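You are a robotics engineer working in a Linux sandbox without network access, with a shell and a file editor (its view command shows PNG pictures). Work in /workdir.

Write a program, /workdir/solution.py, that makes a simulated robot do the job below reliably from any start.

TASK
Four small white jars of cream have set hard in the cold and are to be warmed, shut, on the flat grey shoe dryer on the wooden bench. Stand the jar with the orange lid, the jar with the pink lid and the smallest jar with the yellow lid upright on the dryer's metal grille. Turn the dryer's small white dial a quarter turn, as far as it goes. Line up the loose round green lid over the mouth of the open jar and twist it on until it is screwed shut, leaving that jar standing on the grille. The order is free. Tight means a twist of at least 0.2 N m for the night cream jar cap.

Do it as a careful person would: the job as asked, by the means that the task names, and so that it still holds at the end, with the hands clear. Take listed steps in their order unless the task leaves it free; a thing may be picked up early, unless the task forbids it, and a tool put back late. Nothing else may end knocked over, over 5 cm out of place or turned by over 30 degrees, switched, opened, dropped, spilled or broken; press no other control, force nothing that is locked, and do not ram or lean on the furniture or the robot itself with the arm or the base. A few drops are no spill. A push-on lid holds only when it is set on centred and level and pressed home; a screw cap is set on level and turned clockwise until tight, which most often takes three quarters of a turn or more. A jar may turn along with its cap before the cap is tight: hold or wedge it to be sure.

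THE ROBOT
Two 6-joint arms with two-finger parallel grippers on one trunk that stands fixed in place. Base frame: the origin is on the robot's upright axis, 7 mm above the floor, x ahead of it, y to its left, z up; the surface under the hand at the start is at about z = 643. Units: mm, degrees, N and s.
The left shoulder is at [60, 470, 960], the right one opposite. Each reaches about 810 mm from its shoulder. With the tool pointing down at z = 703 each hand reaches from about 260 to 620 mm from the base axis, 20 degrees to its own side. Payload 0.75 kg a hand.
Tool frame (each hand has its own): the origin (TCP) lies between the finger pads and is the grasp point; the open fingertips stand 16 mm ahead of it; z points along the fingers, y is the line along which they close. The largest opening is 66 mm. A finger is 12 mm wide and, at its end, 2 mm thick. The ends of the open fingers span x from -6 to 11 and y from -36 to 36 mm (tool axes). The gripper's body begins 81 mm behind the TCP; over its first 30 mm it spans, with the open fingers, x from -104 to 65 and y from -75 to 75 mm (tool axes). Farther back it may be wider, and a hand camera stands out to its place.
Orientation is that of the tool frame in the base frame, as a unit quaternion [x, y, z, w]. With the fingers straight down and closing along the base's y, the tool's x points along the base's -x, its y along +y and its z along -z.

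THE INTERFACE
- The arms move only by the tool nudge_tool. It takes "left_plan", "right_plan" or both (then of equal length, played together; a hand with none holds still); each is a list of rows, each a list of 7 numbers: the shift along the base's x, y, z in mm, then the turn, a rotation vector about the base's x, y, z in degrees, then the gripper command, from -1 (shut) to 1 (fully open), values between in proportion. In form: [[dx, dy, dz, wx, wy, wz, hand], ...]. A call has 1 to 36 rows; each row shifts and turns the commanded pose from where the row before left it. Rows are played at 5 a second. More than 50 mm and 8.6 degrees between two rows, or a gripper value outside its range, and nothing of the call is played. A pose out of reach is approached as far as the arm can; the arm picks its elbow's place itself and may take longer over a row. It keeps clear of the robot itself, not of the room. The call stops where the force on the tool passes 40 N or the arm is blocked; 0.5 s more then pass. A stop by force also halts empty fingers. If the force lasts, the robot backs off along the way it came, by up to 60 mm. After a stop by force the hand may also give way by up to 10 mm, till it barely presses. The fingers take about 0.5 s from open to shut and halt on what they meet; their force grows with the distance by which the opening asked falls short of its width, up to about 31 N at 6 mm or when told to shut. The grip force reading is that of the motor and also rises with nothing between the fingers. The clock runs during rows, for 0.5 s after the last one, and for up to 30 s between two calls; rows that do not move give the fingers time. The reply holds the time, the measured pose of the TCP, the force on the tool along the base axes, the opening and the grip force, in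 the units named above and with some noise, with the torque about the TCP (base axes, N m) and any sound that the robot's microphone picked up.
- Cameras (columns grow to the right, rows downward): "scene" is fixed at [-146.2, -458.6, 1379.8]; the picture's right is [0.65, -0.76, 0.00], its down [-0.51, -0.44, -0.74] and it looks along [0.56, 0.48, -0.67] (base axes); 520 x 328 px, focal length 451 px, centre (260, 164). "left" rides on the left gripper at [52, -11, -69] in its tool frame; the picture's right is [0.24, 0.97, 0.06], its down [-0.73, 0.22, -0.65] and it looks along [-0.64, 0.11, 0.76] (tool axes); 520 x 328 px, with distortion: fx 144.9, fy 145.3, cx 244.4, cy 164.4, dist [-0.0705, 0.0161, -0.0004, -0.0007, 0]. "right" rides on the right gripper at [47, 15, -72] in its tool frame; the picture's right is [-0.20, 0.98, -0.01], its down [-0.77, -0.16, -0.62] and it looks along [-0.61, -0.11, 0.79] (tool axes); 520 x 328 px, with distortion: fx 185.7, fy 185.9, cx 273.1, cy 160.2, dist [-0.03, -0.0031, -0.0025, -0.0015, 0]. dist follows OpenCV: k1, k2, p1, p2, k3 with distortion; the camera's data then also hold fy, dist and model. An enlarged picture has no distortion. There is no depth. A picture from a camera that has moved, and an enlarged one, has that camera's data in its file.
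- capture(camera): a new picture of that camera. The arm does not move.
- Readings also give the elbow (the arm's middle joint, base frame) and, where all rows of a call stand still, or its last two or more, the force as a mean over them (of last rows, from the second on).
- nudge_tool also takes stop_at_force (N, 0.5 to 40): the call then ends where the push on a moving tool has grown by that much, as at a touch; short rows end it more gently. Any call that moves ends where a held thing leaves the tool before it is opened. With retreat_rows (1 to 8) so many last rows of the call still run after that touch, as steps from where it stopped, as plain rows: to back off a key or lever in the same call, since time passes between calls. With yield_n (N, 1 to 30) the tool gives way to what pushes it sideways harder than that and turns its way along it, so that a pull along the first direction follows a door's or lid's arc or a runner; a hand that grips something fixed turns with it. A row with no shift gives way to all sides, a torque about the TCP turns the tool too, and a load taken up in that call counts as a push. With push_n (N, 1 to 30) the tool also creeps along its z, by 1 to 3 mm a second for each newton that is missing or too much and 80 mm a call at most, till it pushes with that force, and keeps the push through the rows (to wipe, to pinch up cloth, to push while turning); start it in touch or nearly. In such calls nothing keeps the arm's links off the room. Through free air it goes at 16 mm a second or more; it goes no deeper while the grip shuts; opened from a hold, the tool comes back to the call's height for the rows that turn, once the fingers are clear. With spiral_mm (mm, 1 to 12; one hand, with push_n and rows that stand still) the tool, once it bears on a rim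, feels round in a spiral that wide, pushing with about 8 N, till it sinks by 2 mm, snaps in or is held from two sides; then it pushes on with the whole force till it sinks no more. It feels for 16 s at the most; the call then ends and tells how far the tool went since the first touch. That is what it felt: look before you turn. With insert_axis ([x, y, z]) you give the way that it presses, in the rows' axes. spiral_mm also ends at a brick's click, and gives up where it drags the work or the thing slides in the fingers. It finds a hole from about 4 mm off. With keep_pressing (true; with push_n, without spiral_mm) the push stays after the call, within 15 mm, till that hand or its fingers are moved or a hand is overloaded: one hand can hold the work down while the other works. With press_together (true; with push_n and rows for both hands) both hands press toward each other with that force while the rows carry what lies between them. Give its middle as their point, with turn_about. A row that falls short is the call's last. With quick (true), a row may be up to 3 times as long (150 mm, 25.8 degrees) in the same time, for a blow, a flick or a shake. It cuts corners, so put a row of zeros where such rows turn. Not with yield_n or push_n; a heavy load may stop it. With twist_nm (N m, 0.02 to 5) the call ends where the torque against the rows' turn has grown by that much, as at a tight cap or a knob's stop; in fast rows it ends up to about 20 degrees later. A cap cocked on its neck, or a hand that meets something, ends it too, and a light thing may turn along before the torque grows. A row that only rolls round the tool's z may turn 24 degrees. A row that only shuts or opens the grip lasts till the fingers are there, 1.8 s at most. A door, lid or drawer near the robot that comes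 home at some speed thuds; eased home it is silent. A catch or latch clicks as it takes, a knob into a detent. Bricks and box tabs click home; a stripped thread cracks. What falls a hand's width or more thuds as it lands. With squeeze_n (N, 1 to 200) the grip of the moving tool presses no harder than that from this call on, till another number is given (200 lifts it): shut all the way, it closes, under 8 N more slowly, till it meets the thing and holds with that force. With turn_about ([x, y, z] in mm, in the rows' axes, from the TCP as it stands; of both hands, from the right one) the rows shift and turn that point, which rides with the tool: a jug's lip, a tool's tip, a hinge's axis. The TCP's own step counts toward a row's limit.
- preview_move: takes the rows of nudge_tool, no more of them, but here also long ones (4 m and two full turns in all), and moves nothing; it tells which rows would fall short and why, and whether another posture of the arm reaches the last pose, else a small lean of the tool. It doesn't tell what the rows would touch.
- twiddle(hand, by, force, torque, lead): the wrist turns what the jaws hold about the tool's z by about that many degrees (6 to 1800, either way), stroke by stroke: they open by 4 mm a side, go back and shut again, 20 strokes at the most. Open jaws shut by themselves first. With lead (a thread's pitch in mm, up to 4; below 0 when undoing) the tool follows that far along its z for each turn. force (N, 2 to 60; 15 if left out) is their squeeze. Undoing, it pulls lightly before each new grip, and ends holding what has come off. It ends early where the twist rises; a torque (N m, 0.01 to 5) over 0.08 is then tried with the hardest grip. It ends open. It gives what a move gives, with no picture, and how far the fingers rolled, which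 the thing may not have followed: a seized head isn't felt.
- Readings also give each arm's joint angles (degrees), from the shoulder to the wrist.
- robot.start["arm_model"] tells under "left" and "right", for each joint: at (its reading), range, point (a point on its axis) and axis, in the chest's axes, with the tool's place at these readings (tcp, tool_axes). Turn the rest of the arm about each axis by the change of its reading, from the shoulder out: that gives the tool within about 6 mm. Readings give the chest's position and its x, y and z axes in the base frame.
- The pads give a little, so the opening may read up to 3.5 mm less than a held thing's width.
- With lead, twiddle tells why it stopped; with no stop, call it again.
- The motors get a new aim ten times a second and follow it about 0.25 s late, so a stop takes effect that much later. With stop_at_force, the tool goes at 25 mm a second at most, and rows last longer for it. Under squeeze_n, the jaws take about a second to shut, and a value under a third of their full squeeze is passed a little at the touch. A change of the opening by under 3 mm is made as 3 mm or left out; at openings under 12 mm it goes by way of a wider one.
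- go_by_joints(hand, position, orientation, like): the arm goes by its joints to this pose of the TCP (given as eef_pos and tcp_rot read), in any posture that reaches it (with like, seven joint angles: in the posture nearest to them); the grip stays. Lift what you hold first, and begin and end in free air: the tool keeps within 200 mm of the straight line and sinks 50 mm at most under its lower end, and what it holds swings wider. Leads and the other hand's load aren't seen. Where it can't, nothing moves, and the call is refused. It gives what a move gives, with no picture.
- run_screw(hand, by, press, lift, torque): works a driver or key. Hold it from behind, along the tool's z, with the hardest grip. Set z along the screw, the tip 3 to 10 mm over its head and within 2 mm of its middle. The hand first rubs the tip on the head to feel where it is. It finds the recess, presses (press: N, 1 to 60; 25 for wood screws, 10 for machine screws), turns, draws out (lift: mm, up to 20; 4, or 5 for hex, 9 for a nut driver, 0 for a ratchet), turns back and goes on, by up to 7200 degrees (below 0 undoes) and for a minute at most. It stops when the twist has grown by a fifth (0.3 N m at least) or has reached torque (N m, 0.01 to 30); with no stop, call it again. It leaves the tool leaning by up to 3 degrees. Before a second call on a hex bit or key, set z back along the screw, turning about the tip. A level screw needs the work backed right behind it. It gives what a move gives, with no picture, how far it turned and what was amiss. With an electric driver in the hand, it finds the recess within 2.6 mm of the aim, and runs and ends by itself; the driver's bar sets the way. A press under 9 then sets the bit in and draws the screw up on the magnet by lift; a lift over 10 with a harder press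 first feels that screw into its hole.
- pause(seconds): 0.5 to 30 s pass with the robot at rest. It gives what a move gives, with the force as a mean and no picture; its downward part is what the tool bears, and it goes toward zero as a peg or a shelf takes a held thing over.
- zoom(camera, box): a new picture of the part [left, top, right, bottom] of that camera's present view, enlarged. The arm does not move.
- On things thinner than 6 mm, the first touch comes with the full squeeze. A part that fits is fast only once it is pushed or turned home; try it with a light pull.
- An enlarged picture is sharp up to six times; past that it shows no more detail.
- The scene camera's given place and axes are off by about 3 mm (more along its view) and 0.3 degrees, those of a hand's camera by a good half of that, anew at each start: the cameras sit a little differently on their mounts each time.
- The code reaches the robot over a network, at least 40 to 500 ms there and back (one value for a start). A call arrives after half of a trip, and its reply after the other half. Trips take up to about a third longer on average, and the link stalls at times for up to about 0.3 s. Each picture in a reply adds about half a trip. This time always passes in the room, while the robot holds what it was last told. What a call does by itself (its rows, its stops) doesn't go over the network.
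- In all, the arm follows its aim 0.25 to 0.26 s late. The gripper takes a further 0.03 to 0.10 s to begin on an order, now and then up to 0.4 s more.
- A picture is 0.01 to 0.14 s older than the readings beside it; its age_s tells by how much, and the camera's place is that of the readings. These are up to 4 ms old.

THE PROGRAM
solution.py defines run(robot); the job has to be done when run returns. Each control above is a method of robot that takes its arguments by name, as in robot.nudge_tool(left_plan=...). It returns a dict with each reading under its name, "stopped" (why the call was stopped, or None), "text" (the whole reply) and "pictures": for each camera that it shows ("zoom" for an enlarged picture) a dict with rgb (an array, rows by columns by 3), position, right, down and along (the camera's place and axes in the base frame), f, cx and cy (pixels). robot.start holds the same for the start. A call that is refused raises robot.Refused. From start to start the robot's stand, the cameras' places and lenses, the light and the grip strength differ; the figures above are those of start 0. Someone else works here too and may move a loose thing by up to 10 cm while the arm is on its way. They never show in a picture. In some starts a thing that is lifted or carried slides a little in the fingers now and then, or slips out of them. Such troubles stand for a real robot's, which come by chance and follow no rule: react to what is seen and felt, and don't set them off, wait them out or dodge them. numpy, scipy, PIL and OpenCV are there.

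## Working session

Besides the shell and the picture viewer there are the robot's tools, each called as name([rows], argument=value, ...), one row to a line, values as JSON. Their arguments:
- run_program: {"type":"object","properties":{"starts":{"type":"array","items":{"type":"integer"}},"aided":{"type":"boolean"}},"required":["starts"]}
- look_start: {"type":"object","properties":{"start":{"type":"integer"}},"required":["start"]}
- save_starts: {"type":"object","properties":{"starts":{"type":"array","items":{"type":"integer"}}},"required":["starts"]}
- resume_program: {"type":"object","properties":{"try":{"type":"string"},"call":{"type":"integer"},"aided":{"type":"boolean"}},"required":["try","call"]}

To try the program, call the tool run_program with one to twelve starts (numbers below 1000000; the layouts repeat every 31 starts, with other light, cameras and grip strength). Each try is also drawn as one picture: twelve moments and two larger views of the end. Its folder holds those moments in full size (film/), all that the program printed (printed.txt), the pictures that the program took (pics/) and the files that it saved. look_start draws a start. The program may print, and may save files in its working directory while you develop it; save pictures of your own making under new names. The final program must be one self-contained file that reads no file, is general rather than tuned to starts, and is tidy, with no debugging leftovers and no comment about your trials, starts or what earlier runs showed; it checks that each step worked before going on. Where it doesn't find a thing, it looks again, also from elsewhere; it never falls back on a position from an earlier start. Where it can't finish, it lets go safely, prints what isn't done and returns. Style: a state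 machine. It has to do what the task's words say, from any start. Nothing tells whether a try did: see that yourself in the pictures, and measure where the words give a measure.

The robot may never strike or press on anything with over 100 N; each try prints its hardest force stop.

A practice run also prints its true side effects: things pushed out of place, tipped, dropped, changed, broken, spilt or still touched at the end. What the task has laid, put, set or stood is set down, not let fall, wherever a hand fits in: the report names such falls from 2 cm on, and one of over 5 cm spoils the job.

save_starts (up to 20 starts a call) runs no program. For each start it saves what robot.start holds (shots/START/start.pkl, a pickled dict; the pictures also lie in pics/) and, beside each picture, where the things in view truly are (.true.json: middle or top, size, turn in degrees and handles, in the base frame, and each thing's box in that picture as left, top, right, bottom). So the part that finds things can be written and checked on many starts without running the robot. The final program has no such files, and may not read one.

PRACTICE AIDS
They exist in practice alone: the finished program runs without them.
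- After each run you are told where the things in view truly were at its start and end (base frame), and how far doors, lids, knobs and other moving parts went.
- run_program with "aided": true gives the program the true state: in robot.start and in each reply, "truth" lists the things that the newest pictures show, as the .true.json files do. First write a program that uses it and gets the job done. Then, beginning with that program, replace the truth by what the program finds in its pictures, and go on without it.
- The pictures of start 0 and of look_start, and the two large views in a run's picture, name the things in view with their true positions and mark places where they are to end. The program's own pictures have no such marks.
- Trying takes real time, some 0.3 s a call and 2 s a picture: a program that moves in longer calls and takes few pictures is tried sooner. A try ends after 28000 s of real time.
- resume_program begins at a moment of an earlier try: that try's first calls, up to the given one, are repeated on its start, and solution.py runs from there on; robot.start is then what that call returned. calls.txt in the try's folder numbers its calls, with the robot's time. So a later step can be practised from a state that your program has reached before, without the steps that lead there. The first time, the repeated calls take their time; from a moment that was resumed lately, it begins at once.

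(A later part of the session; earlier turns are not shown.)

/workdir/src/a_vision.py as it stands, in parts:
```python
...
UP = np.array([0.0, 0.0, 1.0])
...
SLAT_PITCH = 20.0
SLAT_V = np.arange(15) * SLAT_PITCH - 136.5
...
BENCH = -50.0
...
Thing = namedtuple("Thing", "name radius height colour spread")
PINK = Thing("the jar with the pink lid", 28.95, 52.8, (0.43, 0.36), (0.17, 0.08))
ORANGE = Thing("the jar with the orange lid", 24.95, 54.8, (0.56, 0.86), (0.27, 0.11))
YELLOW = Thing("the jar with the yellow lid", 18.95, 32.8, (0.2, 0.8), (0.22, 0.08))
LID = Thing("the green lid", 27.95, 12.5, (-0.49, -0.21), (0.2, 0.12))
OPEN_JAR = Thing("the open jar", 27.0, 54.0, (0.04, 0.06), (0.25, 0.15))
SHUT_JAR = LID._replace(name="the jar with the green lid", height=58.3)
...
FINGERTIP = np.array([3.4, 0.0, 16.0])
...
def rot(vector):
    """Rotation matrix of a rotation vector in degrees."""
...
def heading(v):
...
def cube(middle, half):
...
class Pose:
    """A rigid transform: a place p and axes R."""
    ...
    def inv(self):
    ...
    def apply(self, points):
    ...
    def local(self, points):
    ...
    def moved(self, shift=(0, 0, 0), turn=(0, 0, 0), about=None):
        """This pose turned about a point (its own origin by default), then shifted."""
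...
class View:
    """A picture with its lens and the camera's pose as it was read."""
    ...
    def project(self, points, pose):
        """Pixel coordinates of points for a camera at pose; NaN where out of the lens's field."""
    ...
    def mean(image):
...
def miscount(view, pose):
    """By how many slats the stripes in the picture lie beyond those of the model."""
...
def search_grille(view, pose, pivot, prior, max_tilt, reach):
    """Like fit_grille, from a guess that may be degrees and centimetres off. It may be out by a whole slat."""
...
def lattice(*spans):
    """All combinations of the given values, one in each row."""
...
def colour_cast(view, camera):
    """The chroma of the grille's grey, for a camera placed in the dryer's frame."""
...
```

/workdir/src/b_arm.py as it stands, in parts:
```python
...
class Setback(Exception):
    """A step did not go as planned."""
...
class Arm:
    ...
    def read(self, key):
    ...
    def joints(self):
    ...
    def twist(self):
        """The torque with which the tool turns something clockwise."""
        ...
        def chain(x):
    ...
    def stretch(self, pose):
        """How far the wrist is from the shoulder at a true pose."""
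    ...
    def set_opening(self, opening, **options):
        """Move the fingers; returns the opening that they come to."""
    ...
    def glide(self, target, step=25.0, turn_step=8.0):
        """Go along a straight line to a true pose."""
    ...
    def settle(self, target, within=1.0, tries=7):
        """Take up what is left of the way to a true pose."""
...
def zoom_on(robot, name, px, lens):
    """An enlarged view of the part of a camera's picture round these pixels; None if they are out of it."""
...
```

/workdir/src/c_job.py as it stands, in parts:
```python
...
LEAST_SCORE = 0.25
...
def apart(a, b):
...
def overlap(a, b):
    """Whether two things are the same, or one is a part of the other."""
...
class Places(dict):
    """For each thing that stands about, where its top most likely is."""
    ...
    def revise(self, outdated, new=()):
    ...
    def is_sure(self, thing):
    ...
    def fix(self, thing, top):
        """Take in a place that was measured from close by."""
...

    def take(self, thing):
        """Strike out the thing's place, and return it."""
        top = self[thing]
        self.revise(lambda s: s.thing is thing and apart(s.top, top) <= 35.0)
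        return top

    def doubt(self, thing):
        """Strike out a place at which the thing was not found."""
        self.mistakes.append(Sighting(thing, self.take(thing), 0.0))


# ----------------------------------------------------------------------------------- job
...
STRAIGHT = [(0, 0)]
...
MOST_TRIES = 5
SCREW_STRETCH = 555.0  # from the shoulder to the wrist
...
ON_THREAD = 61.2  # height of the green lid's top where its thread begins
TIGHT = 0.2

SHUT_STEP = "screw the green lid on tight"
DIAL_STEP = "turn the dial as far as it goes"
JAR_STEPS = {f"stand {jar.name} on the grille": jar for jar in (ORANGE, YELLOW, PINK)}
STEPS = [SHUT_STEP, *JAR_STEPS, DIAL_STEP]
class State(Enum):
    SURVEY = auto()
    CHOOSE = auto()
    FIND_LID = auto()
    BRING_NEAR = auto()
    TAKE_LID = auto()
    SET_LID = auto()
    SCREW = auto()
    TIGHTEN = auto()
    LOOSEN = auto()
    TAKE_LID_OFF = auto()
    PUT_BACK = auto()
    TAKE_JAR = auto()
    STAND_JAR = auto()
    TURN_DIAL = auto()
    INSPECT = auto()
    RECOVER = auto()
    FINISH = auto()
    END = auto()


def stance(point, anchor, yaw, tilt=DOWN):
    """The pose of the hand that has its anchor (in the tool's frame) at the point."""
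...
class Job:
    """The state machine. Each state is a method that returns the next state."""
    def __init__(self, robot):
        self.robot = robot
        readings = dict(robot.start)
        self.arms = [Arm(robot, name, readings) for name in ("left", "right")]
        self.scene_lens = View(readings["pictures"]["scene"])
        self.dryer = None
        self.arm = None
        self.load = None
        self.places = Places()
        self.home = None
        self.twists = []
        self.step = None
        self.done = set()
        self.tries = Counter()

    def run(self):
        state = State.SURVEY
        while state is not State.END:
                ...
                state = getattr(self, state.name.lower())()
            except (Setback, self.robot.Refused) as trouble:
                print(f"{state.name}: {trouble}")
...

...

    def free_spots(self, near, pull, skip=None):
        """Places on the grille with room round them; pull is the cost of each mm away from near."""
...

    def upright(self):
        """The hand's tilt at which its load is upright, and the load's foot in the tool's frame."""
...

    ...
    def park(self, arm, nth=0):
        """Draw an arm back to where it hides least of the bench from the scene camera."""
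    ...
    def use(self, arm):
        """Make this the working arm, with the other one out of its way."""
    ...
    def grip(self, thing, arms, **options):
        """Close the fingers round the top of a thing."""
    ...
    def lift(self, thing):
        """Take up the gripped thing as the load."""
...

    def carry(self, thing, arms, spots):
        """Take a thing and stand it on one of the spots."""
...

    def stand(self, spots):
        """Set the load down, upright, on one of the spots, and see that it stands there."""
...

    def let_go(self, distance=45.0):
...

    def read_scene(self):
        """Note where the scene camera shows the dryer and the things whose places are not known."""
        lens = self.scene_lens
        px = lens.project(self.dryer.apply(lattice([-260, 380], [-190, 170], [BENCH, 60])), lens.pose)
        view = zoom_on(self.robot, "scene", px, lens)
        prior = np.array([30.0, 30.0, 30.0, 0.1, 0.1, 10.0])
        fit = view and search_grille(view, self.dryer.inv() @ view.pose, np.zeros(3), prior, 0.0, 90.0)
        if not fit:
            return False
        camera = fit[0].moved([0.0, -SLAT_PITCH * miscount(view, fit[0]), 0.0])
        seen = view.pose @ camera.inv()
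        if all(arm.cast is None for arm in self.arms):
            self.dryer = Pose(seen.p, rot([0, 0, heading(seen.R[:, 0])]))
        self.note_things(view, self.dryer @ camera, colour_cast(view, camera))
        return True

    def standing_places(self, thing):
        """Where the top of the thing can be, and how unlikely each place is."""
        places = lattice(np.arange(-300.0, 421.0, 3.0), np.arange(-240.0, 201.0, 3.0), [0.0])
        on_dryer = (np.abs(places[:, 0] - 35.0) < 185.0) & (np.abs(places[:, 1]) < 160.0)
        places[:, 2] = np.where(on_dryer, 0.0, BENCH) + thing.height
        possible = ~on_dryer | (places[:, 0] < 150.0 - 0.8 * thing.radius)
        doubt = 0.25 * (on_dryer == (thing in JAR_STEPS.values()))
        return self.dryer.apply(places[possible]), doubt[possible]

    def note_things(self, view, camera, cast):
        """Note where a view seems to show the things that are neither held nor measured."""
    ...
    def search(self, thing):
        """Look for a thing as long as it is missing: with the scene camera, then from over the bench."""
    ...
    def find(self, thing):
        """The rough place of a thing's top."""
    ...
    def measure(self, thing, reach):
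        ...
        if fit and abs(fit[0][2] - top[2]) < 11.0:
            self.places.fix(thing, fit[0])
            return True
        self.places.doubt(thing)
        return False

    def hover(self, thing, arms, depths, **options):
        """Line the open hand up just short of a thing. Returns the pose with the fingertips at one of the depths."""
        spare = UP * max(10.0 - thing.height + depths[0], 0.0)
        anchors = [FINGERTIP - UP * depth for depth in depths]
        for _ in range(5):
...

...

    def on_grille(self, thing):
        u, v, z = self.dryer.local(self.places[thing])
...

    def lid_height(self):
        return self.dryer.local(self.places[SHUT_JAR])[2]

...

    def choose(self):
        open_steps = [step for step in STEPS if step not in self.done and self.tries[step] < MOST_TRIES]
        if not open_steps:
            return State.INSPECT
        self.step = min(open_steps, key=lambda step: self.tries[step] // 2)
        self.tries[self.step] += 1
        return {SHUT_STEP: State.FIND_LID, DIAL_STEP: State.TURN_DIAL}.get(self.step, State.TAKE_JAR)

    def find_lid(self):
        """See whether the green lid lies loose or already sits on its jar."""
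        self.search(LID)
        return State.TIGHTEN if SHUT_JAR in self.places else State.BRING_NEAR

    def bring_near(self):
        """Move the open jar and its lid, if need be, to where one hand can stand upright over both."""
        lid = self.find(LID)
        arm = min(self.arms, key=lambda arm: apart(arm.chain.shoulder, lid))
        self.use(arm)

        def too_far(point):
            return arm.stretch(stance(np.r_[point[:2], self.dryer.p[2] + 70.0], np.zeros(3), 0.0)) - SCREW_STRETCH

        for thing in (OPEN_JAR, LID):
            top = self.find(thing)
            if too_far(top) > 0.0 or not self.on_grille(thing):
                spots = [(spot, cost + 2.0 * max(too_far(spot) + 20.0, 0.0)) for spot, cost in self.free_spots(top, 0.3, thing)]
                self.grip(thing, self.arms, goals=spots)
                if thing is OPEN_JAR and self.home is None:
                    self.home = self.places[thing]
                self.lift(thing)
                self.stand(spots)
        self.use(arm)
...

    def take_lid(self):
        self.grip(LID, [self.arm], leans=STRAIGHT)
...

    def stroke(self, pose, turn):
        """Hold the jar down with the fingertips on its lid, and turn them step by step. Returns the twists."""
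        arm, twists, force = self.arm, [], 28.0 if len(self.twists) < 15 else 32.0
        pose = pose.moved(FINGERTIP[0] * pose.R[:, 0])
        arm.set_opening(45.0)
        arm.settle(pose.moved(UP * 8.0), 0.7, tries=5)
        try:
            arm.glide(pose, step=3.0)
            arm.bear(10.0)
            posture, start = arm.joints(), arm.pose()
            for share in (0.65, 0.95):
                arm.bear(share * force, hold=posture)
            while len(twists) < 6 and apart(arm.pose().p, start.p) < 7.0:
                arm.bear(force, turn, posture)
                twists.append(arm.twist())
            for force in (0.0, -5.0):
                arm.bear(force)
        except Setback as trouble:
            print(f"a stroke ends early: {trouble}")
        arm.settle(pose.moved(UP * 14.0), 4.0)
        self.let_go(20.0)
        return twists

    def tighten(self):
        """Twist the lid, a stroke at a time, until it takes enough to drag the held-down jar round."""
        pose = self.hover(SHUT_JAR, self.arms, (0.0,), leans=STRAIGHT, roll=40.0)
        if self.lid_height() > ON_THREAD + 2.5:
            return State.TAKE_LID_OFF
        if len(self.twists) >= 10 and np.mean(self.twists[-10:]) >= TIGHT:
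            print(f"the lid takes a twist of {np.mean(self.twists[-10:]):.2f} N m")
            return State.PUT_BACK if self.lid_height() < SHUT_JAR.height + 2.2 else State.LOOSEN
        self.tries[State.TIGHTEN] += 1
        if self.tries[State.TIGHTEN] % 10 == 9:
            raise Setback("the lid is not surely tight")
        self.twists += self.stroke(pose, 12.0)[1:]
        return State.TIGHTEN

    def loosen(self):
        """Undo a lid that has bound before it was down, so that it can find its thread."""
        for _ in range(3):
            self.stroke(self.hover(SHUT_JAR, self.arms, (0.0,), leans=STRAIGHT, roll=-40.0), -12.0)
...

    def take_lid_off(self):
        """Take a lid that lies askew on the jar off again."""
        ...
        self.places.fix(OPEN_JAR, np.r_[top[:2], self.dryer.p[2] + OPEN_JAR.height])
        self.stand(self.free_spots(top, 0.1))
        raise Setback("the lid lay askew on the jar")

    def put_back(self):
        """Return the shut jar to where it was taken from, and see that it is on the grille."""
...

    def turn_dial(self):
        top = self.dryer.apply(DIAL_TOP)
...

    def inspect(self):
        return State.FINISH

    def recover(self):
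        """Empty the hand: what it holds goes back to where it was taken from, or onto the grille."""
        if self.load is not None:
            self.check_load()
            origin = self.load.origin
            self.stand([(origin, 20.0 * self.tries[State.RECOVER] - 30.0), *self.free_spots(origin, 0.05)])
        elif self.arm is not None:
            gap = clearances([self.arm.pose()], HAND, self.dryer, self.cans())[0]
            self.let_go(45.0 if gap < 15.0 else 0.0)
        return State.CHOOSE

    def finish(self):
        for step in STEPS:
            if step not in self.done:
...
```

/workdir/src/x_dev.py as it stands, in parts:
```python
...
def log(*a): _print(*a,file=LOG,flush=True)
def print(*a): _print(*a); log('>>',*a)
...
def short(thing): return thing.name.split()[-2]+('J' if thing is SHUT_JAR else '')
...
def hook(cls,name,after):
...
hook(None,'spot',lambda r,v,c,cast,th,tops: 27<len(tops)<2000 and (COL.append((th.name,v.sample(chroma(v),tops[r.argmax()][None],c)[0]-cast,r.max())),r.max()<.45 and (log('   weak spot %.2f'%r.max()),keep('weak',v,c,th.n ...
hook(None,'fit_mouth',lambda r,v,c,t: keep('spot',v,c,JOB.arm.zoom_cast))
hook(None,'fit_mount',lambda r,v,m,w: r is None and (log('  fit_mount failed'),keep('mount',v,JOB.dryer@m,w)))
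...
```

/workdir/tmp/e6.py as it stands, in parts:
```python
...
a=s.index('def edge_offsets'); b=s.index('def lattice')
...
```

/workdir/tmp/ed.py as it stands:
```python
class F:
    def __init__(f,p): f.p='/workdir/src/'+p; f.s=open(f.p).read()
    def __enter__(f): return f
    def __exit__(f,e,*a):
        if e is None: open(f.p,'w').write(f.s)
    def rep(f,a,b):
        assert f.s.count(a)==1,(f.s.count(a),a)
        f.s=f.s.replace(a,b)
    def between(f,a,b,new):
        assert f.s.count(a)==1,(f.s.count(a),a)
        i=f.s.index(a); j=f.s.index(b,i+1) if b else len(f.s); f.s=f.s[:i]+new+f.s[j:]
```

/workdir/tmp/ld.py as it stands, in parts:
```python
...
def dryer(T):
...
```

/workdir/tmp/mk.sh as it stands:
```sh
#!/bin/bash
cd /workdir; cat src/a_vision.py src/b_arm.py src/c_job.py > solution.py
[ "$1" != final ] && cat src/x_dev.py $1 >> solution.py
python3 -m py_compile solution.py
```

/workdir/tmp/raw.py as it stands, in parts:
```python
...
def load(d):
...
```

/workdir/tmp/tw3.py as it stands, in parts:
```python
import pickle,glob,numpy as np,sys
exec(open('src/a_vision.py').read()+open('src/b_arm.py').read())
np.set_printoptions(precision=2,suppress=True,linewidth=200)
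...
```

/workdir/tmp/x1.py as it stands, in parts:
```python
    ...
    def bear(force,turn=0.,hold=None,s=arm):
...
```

```bash
cd /workdir; cat > tmp/sl.py <<'E'
import glob,re,sys,numpy as np
for d in sorted(glob.glob(f'runs/{sys.argv[1]}_*')):
    cur=None; out=[]
    for l in open(d+'/log.txt'):
        if l.startswith('  shut'): cur=[]; out.append(cur)
        m=re.match(r'  load \[(.*?)\] \[(.*?)\]',l)
        if m: cur.append(np.array((m[1]+' '+m[2]).split(),float))
    print(d[-7:],*['%.0f/%.0f'%(np.linalg.norm(c[-1][:3]-c[0][:3]),np.linalg.norm(c[-1][3:]-c[0][3:])) for c in out if len(c)>1])
E
python3 tmp/sl.py '02[89]'; python3 - <<'E'
import pickle,glob,numpy as np
np.set_printoptions(precision=2,suppress=True)
C={}
for d in glob.glob('runs/02[89]_*'):
    per={}
    for n,c,s in pickle.load(open(d+'/snap.pkl','rb'))['col']:
        if s>.2: per.setdefault(n,[]).append([*c,s])
    for n,v in per.items(): C.setdefault(n,[]).append(np.r_[np.median(v,0)[:2],np.min(v,0)[2]])
for n,v in C.items():
    v=np.array(v); m=v[:,:2].mean(0); a=m/np.linalg.norm(m); o=(v[:,:2]-m)@np.array([a,a[::-1]*[1,-1]]).T
    print(n,m,'sd',o.std(0),'max',np.abs(o).max(0),'min scores',np.sort(v[:,2])[:4])
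E
```

```text
_start1 0/0 0/0 0/0 0/0 0/0 0/0
start10 0/0 0/0 0/0 0/0 0/0 0/0
_start3 2/0 0/0 0/0 0/0
start36 1/0 0/0 0/0 0/0
start33 1/0 0/0 0/0 0/0
start35 0/0 0/0 0/0 0/0
start38 0/0 1/0 0/0 0/0 0/0 1/0
start39 1/0 0/0 0/0 0/0
start40 0/0 0/0 0/0 0/0
start42 0/0 0/0 0/0 0/0 0/0 0/0
start43 0/0 1/0 1/0 0/0
start45 0/0 1/0 0/0 1/0
start46 0/0 1/0 0/0 0/0
start47 1/0 0/0 0/0 0/0
start48 0/0 0/0 0/0 0/0
start50 0/0 0/0 0/0 0/0
the open jar [-0.01 -0.01] sd [0.01 0.01] max [0.05 0.02] min scores [0.73 0.77 0.79 0.82]
the green lid [-0.52 -0.24] sd [0.04 0.02] max [0.1  0.06] min scores [0.86 0.88 0.91 0.92]
the jar with the green lid [-0.52 -0.23] sd [0.04 0.02] max [0.11 0.07] min scores [0.86 0.88 0.9  0.91]
the jar with the orange lid [0.51 0.84] sd [0.15 0.09] max [0.37 0.2 ] min scores [0.21 0.59 0.64 0.66]
the jar with the yellow lid [0.17 0.76] sd [0.11 0.04] max [0.24 0.08] min scores [0.39 0.47 0.54 0.69]
the jar with the pink lid [0.39 0.33] sd [0.05 0.05] max [0.14 0.08] min scores [0.51 0.54 0.64 0.69]
```

```bash
cd /workdir; cat tmp/t9.py; echo ------; cat tmp/t7.py; echo -----; cat tmp/ld.py; ls shots | wc -l
```

```text
from ld import *
import collections
TH={t.name:t for t in (PINK,ORANGE,YELLOW,LID,SHUT_JAR)}
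NAMES={PINK:'face cream jar cap',ORANGE:'chest rub jar cap',YELLOW:'lip balm jar cap',LID:'night cream jar cap',SHUT_JAR:'night cream jar cap'}
R=collections.defaultdict(list)
pat=sys.argv[1:] or ['runs/02[01]*']
for f in sorted(x for p in pat for x in glob.glob(p+'/data.pkl')):
    cnt=collections.Counter()
    for e in pickle.load(open(f,'rb')):
        if e['tag']!='lid': continue
        v=View(e['pic']); T=e['truth']; th=TH[e['more'][0]]
        t=dryer(T).local(np.array(T[NAMES[th]]['centre'])+UP*6.25)
        if np.linalg.norm(e['more'][1]-t)>12: continue
        key=(th.name.split()[-2]+('J' if th is SHUT_JAR else ''),'grille' if t[2]>th.height-8 else 'bench')
        cnt[key]+=1
        if cnt[key]>3: continue
        r=fit_lid(v,v.pose,th,e['more'][1],UP,4.5,2.0)
        if r is None: print(f[5:16],key,'None'); continue
        ray=unit(v.pose.p-t); d=r[0]-t
        h=ray[:2]/ray[2]; flat=d[:2]-h*d[2]
        R[key].append([*d,d@ray,flat@unit(h),np.cross(unit(h),flat),np.linalg.norm(h),np.linalg.norm(swing(UP,r[1])),r[2]])
np.set_printoptions(precision=2)
print('d xyz, along ray, flat toward cam, flat side, tan, tilt, found')
for k,a in sorted(R.items()): a=np.array(a); print(k,len(a),'\n  mean',a.mean(0),'\n  sd  ',a.std(0),'min found',a[:,-1].min())
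------
from ld import *
import time
rng=np.random.default_rng(0)
for f in sorted(glob.glob('runs/02[01]*/data.pkl')+glob.glob('runs/019*2/data.pkl')):
    out=f[5:16]
    for e in pickle.load(open(f,'rb')):
        v=View(e['pic']); T=e['truth']
        if e['tag']=='spot' and len(out)<130:
            t=dryer(T).local(np.array(T['night cream jar']['centre'])+UP*27)
            far=np.linalg.norm(v.pose.p-t)>400
            tops=lattice(np.arange(-300,420,3.),np.arange(-240,200,3.),[54.]) if far else t+rng.uniform(-1,1,3)*[1,1,0]+lattice(*[np.arange(-30,31,2.)]*2,[0])
            t0=time.time(); s=spot(v,v.pose,e['more'][0],OPEN_JAR,tops); dt=time.time()-t0; b=tops[s.argmax()]; o=s[np.linalg.norm(tops-t,axis=1)>15].max()
            r=None if far else fit_mouth(v,v.pose,b)
            out+=' | %.2f/%.2f d%.0f'%(s.max(),o,np.linalg.norm(b-t))+(' %.1fs'%dt if far else ' None' if r is None else ' %s'%(r[0]-t))
        if e['tag']=='dial':
            r=fit_dial(v,v.pose,DIAL_TOP+rng.uniform(-8,8,3)*[1,1,0])
            out+='  dial '+str(r and (r[0]-DIAL_TOP,round(90-heading(r[1]),1)))+str(T['shoe dryer dial']['now'])
    print(out.replace('array',''))
-----
import sys,json,cv2,pickle,glob,numpy as np
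sys.path.insert(0,'/workdir/src'); sys.path.insert(0,'/workdir/tmp')
from a_vision import *
from lay import truth
from grid import grid
np.set_printoptions(precision=1,suppress=True,linewidth=170)
def pic(path):
    j=json.load(open(path+'.json')); j['rgb']=cv2.imread(path+'.png')[...,::-1].copy(); return View(j)
def dryer(T):
    g=T['shoe dryer grille']; return Pose(g['top'],rot([0,0,g['yaw']]))
40
```

```bash
cd /workdir; cat > tmp/t10.py <<'E'
import pickle,glob,sys
exec(open('src/a_vision.py').read()+open('src/b_arm.py').read()+open('src/c_job.py').read())
NAMES={PINK:'face cream jar cap',ORANGE:'chest rub jar cap',YELLOW:'lip balm jar cap',LID:'night cream jar cap',OPEN_JAR:'night cream jar'}
bad=Counter(); sc={t:[] for t in NAMES}; seen=set()
for f in sorted(x for p in sys.argv[1:] for x in glob.glob(f'runs/{p}_*/data.pkl'))[::-1]:
    if f[9:] in seen: continue
    es=[e for e in pickle.load(open(f,'rb')) if e['tag']=='note'][:1]
    for e in es:
        seen.add(f[9:])
        j=Job.__new__(Job); j.dryer=Pose(np.zeros(3),np.eye(3)); j.places=Places(); j.load=None
        v=View(e['pic']); j.note_things(v,v.pose,e['more'][0]); T=e['truth']; g=T['shoe dryer grille']; D=Pose(g['top'],rot([0,0,g['yaw']]))
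        for t,n in NAMES.items():
            if n not in T: continue
            if t not in j.places: bad[t.name,'missing']+=1
            elif apart(j.places[t],D.local(T[n]['centre']))>20: bad[t.name,'wrong']+=1; print(f[5:17],t.name,j.places[t])
            else: sc[t].append(max(s.score for s in j.places.sightings if s.top is j.places[t]))
print(len(seen),dict(bad))
for t,s in sc.items(): print(t.name,np.sort(s)[:6].round(2),np.median(s).round(2))
E
python3 tmp/t10.py '02[3-9]'; cd tmp; cat > e1.py <<'E'
from ed import F
with F('a_vision.py') as f:
    f.rep('(0.43, 0.36), (0.17, 0.08)','(0.41, 0.34), (0.18, 0.09)')
    f.rep('(0.56, 0.86), (0.27, 0.11)','(0.52, 0.85), (0.32, 0.15)')
    f.rep('(0.2, 0.8), (0.22, 0.08)','(0.18, 0.78), (0.25, 0.09)')
E
python3 e1.py; cd ..; python3 tmp/t10.py '02[3-9]'
```

```text
027_start20/ the jar with the yellow lid [-201.   153.   -17.2]
17 {('the jar with the orange lid', 'missing'): 1, ('the jar with the yellow lid', 'missing'): 1, ('the jar with the yellow lid', 'wrong'): 1}
the jar with the pink lid [0.54 0.65 0.65 0.71 0.75 0.76] 0.8
the jar with the orange lid [0.37 0.51 0.55 0.59 0.61 0.63] 0.85
the jar with the yellow lid [0.62 0.63 0.64 0.73 0.74 0.74] 0.76
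the green lid [0.84 0.87 0.91 0.93 0.96 0.96] 0.97
the open jar [0.45 0.58 0.72 0.73 0.74 0.75] 0.78
17 {('the jar with the orange lid', 'missing'): 1, ('the jar with the yellow lid', 'missing'): 1}
the jar with the pink lid [0.61 0.68 0.69 0.72 0.72 0.75] 0.8
the jar with the orange lid [0.5  0.6  0.65 0.67 0.72 0.76] 0.86
the jar with the yellow lid [0.42 0.61 0.62 0.64 0.71 0.72] 0.76
the green lid [0.84 0.87 0.91 0.93 0.96 0.96] 0.97
the open jar [0.45 0.58 0.72 0.73 0.74 0.75] 0.78
```

```bash
cd /workdir/tmp; cat > e1.py <<'E'
from ed import F
with F('c_job.py') as f:
    f.rep('''JAR_STEPS = {f"stand {jar.name} on the grille": jar for jar in (ORANGE, YELLOW, PINK)}''',
          '''BENCH_JARS = ORANGE, YELLOW, PINK
JAR_STEPS = {f"stand {jar.name} on the grille": jar for jar in (SHUT_JAR, *BENCH_JARS)}''')
    f.rep('(thing in JAR_STEPS.values())','(thing in BENCH_JARS)')
    f.rep('    PUT_BACK = auto()\n','    CHECK_JAR = auto()\n')
    f.rep('    FIND_LID = auto()\n','')
    f.rep('        self.done = set()\n','        self.done, self.inspected = set(), set()\n')
    f.rep('except (Setback, self.robot.Refused) as trouble','except (Setback, ValueError, self.robot.Refused) as trouble')
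    f.between('    def take(self, thing):','    def doubt','''    def take(self, thing):
        """Strike out the thing's place, and return it."""
        top = self[thing]
        self.revise(lambda s: s.thing is thing and apart(s.top, top) <= 35.0)
        return top

    def question(self, thing):
        """Let a measured place count as a faint sighting only."""
        self.revise(lambda s: s.thing is thing, [s._replace(score=2 * LEAST_SCORE) for s in self.sightings if s.thing is thing])

''')
    f.between('    def free_spots(','    def upright','''    def free_spots(self, thing, near, pull):
        """Places on the grille with room for a thing; pull is the cost of each mm away from near."""
        cans = self.cans(thing)
        if self.home is not None and not overlap(thing, SHUT_JAR):
            cans.append((self.home, SHUT_JAR.radius))
        spots = self.dryer.apply(lattice(np.arange(-100.0, 101.0, 20.0), SLAT_V[1:-2] + 10.0, [0.0]))
        room = np.min([apart(spots, top) - radius for top, radius in cans], 0)
        return [(spot, pull * apart(spot, near) + 0.1 * max(apart(spot, self.dryer.p) - 70.0, 0.0) + 0.5 * max(70.0 - gap, 0.0))
                for spot, gap in zip(spots, room) if gap > 45.0]

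    def final_spots(self, jar, origin):
        """Where a jar may end up: the one with the green lid belongs where it was found."""
        return self.free_spots(jar, self.home, 2.0) if jar is SHUT_JAR else self.free_spots(jar, origin, 0.05)

''')
    f.between('    def carry(self','    def stand(self','')
    f.between('    def read_scene(self):','    def standing_places','''    def read_scene(self):
        """Note where the scene camera shows the dryer and the things whose places are not known.

        Returns the view, the camera's pose and its colour cast, or None if the grille doesn't show.
        """
        lens = self.scene_lens
        px = lens.project(self.dryer.apply(lattice([-260, 380], [-190, 170], [BENCH, 60])), lens.pose)
        view = zoom_on(self.robot, "scene", px, lens)
        prior = np.array([30.0, 30.0, 30.0, 0.1, 0.1, 10.0])
        fit = view and search_grille(view, self.dryer.inv() @ view.pose, np.zeros(3), prior, 0.0, 90.0)
        if not fit:
            return None
        camera = fit[0].moved([0.0, -SLAT_PITCH * miscount(view, fit[0]), 0.0])
        seen = view.pose @ camera.inv()
        if all(arm.cast is None for arm in self.arms):
            self.dryer = Pose(seen.p, rot([0, 0, heading(seen.R[:, 0])]))
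        scene = view, self.dryer @ camera, colour_cast(view, camera)
        self.note_things(*scene)
        return scene

''')
    f.rep('''    def hover(self, thing, arms, depths, **options):
        """Line the open hand up just short of a thing. Returns the pose with the fingertips at one of the depths."""''',
'''    def hover(self, thing, arms, depths=(0.0,), tip=FINGERTIP, **options):
        """Line the open hand up just short of a thing. Returns the pose with its tip at one of the depths."""''')
    f.rep('anchors = [FINGERTIP - UP * depth for depth in depths]','anchors = [tip - UP * depth for depth in depths]')
    f.rep('''            self.places.fix(thing, fit[0])
            return True''','''            self.places.fix(thing, fit[0])
            if self.home is None and overlap(thing, OPEN_JAR):
                self.home = fit[0]
            return True''')
    f.between('    def on_grille(','    def lid_height','''    def on_grille(self, thing, margin=0.0):
        u, v, z = self.dryer.local(self.places[thing])
        return max(abs(u) - 140.0, abs(v) - 150.0) < -thing.radius - margin and abs(z - thing.height) < 6.0

    def in_place(self, jar):
        return self.on_grille(jar) and (jar is not SHUT_JAR or apart(self.places[jar], self.home) < 32.0)

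''')
    f.between('    def choose(self):','    def take_lid(self):','''    def choose(self):
        open_steps = [step for step in STEPS if step not in self.done and self.tries[step] < MOST_TRIES
                      and (SHUT_STEP in self.done or JAR_STEPS.get(step) is not SHUT_JAR)]
        if not open_steps:
            return State.FINISH if self.done <= self.inspected else State.INSPECT
        self.step = min(open_steps, key=lambda step: self.tries[step] // 2)
        self.tries[self.step] += 1
        return {SHUT_STEP: State.BRING_NEAR, DIAL_STEP: State.TURN_DIAL}.get(self.step, State.CHECK_JAR)

    def bring_near(self):
        """Move the open jar and its lid, if need be, to where one hand can stand upright over both."""
        self.search(LID)
        things = (SHUT_JAR,) if SHUT_JAR in self.places else (OPEN_JAR, LID)
        lid = self.find(things[-1])
        arm = min(self.arms, key=lambda arm: apart(arm.chain.shoulder, lid))
        self.use(arm)

        def too_far(point):
            return arm.stretch(stance(np.r_[point[:2], self.dryer.p[2] + 70.0], np.zeros(3), 0.0)) - SCREW_STRETCH

        for thing in things:
            top = self.find(thing)
            if too_far(top) > 0.0 or not self.on_grille(thing, EDGE_MARGIN):
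                spots = [(spot, cost + 2.0 * max(too_far(spot) + 20.0, 0.0)) for spot, cost in self.free_spots(thing, top, 0.3)]
                self.grip(thing, self.arms, goals=spots)
                self.lift(thing)
                self.stand(spots)
        self.use(arm)
        return State.TAKE_LID if LID in things else State.TIGHTEN

''')
    f.rep('TIGHT = 0.2\n','TIGHT = 0.2\nEDGE_MARGIN = 6.0\nROLL_TIP = FINGERTIP * UP  # between the fingertips, on the axis that the hand rolls round\n')
    f.between('    def stroke(self, pose, turn):','    def take_lid_off','''    def stroke(self, pose, turn):
        """Hold the jar down with the fingertips on its lid, and turn them step by step. Returns the twists."""
        arm, twists, force = self.arm, [], 28.0 if len(self.twists) < 20 else 32.0
        arm.set_opening(45.0)
        try:
            arm.glide(pose, step=3.0)
            arm.bear(10.0)
            posture, start, at_rest = arm.joints(), arm.pose(), []
            for share in (0.65, 0.9, 0.95):
                arm.bear(share * force, hold=posture)
                at_rest.append(arm.twist())
            while len(twists) < 6 and apart(arm.pose().p, start.p) < 7.0:
                arm.bear(force, turn, posture)
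                twists.append(arm.twist() - np.mean(at_rest[1:]))
            for force in (0.0, -5.0):
                arm.bear(force)
        except Setback as trouble:
            print(f"a stroke ends early: {trouble}")
        arm.settle(pose.moved(UP * 14.0), 4.0)
        self.let_go(20.0)
        return twists

    def tighten(self):
        """Twist the lid, a stroke at a time, until it takes enough to drag the held-down jar round."""
        pose = self.hover(SHUT_JAR, self.arms, tip=ROLL_TIP, leans=STRAIGHT, roll=40.0)
        if self.lid_height() > ON_THREAD + 2.5:
            return State.TAKE_LID_OFF
        if len(self.twists) >= 10 and np.mean(self.twists[-8:]) >= TIGHT + 0.02:
            if self.lid_height() > SHUT_JAR.height + 2.2:
                return State.LOOSEN
            print(f"the lid takes a twist of {np.mean(self.twists[-8:]):.2f} N m")
            self.done.add(self.step)
            return State.CHOOSE
        if not self.on_grille(SHUT_JAR, EDGE_MARGIN):
            raise Setback("the jar has wandered to the grille's edge")
        self.tries[State.TIGHTEN] += 1
        if self.tries[State.TIGHTEN] % 10 == 9:
            raise Setback("the lid is not surely tight")
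        self.twists += self.stroke(pose, 12.0)[1:]
        return State.TIGHTEN

    def loosen(self):
        """Undo a lid that has bound before it was down, so that it can find its thread."""
        for _ in range(3):
            self.stroke(self.hover(SHUT_JAR, self.arms, tip=ROLL_TIP, leans=STRAIGHT, roll=-40.0), -12.0)
        self.twists = []
        return State.TIGHTEN

''')
    f.rep('self.stand(self.free_spots(top, 0.1))','self.stand(self.free_spots(LID, top, 0.1))')
    f.between('    def put_back(self):','    def turn_dial','''    def check_jar(self):
        """See whether the jar is in its place already."""
        jar = JAR_STEPS[self.step]
        self.find(jar)
        if self.in_place(jar) and not self.places.is_sure(jar):
            self.hover(jar, self.arms)
        if not self.in_place(jar):
            return State.TAKE_JAR
        self.done.add(self.step)
        return State.CHOOSE

    def take_jar(self):
        jar = JAR_STEPS[self.step]
        self.grip(jar, self.arms, goals=self.final_spots(jar, self.places[jar]))
        self.lift(jar)
        return State.STAND_JAR

    def stand_jar(self):
        jar = self.load.thing
        self.stand(self.final_spots(jar, self.load.origin))
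        if not self.in_place(jar):
            raise Setback(f"{jar.name} does not stand in its place on the grille")
        self.done.add(self.step)
        return State.CHOOSE

''')
    f.between('    def inspect(self):','    def recover','''    def inspect(self):
        """With the hands clear, take up again each jar that the scene camera doesn't show where it was put."""
        steps = self.done - self.inspected
        self.inspected |= steps
        if self.arm is not None:
            self.park(self.arm)
        scene = self.read_scene()
        for step in steps & JAR_STEPS.keys():
            jar = JAR_STEPS[step]
            if not (scene and jar in self.places and spot(*scene, jar, cube(self.places[jar], 4.0)).max() > 0.4):
                self.places.question(jar)
                self.done.remove(step)
                self.tries[step] = 0
        return State.CHOOSE

''')
with F('x_dev.py') as f:
    f.rep("hook(None,'fit_mouth'","hook(None,'spot',lambda r,v,c,cast,th,tops: STATE[0] is State.INSPECT and log('  inspect',short(th),'%.2f'%r.max()))\nhook(None,'fit_mouth'")
E
python3 e1.py; cd ..; grep -n "free_spots\|carry(" src/c_job.py; bash tmp/mk.sh
```

```text
220:    def free_spots(self, thing, near, pull):
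232:        return self.free_spots(jar, self.home, 2.0) if jar is SHUT_JAR else self.free_spots(jar, origin, 0.05)
549:                spots = [(spot, cost + 2.0 * max(too_far(spot) + 20.0, 0.0)) for spot, cost in self.free_spots(thing, top, 0.3)]
671:        self.stand(self.free_spots(LID, top, 0.1))
745:            self.stand([(origin, 20.0 * self.tries[State.RECOVER] - 30.0), *self.free_spots(origin, 0.05)])
```

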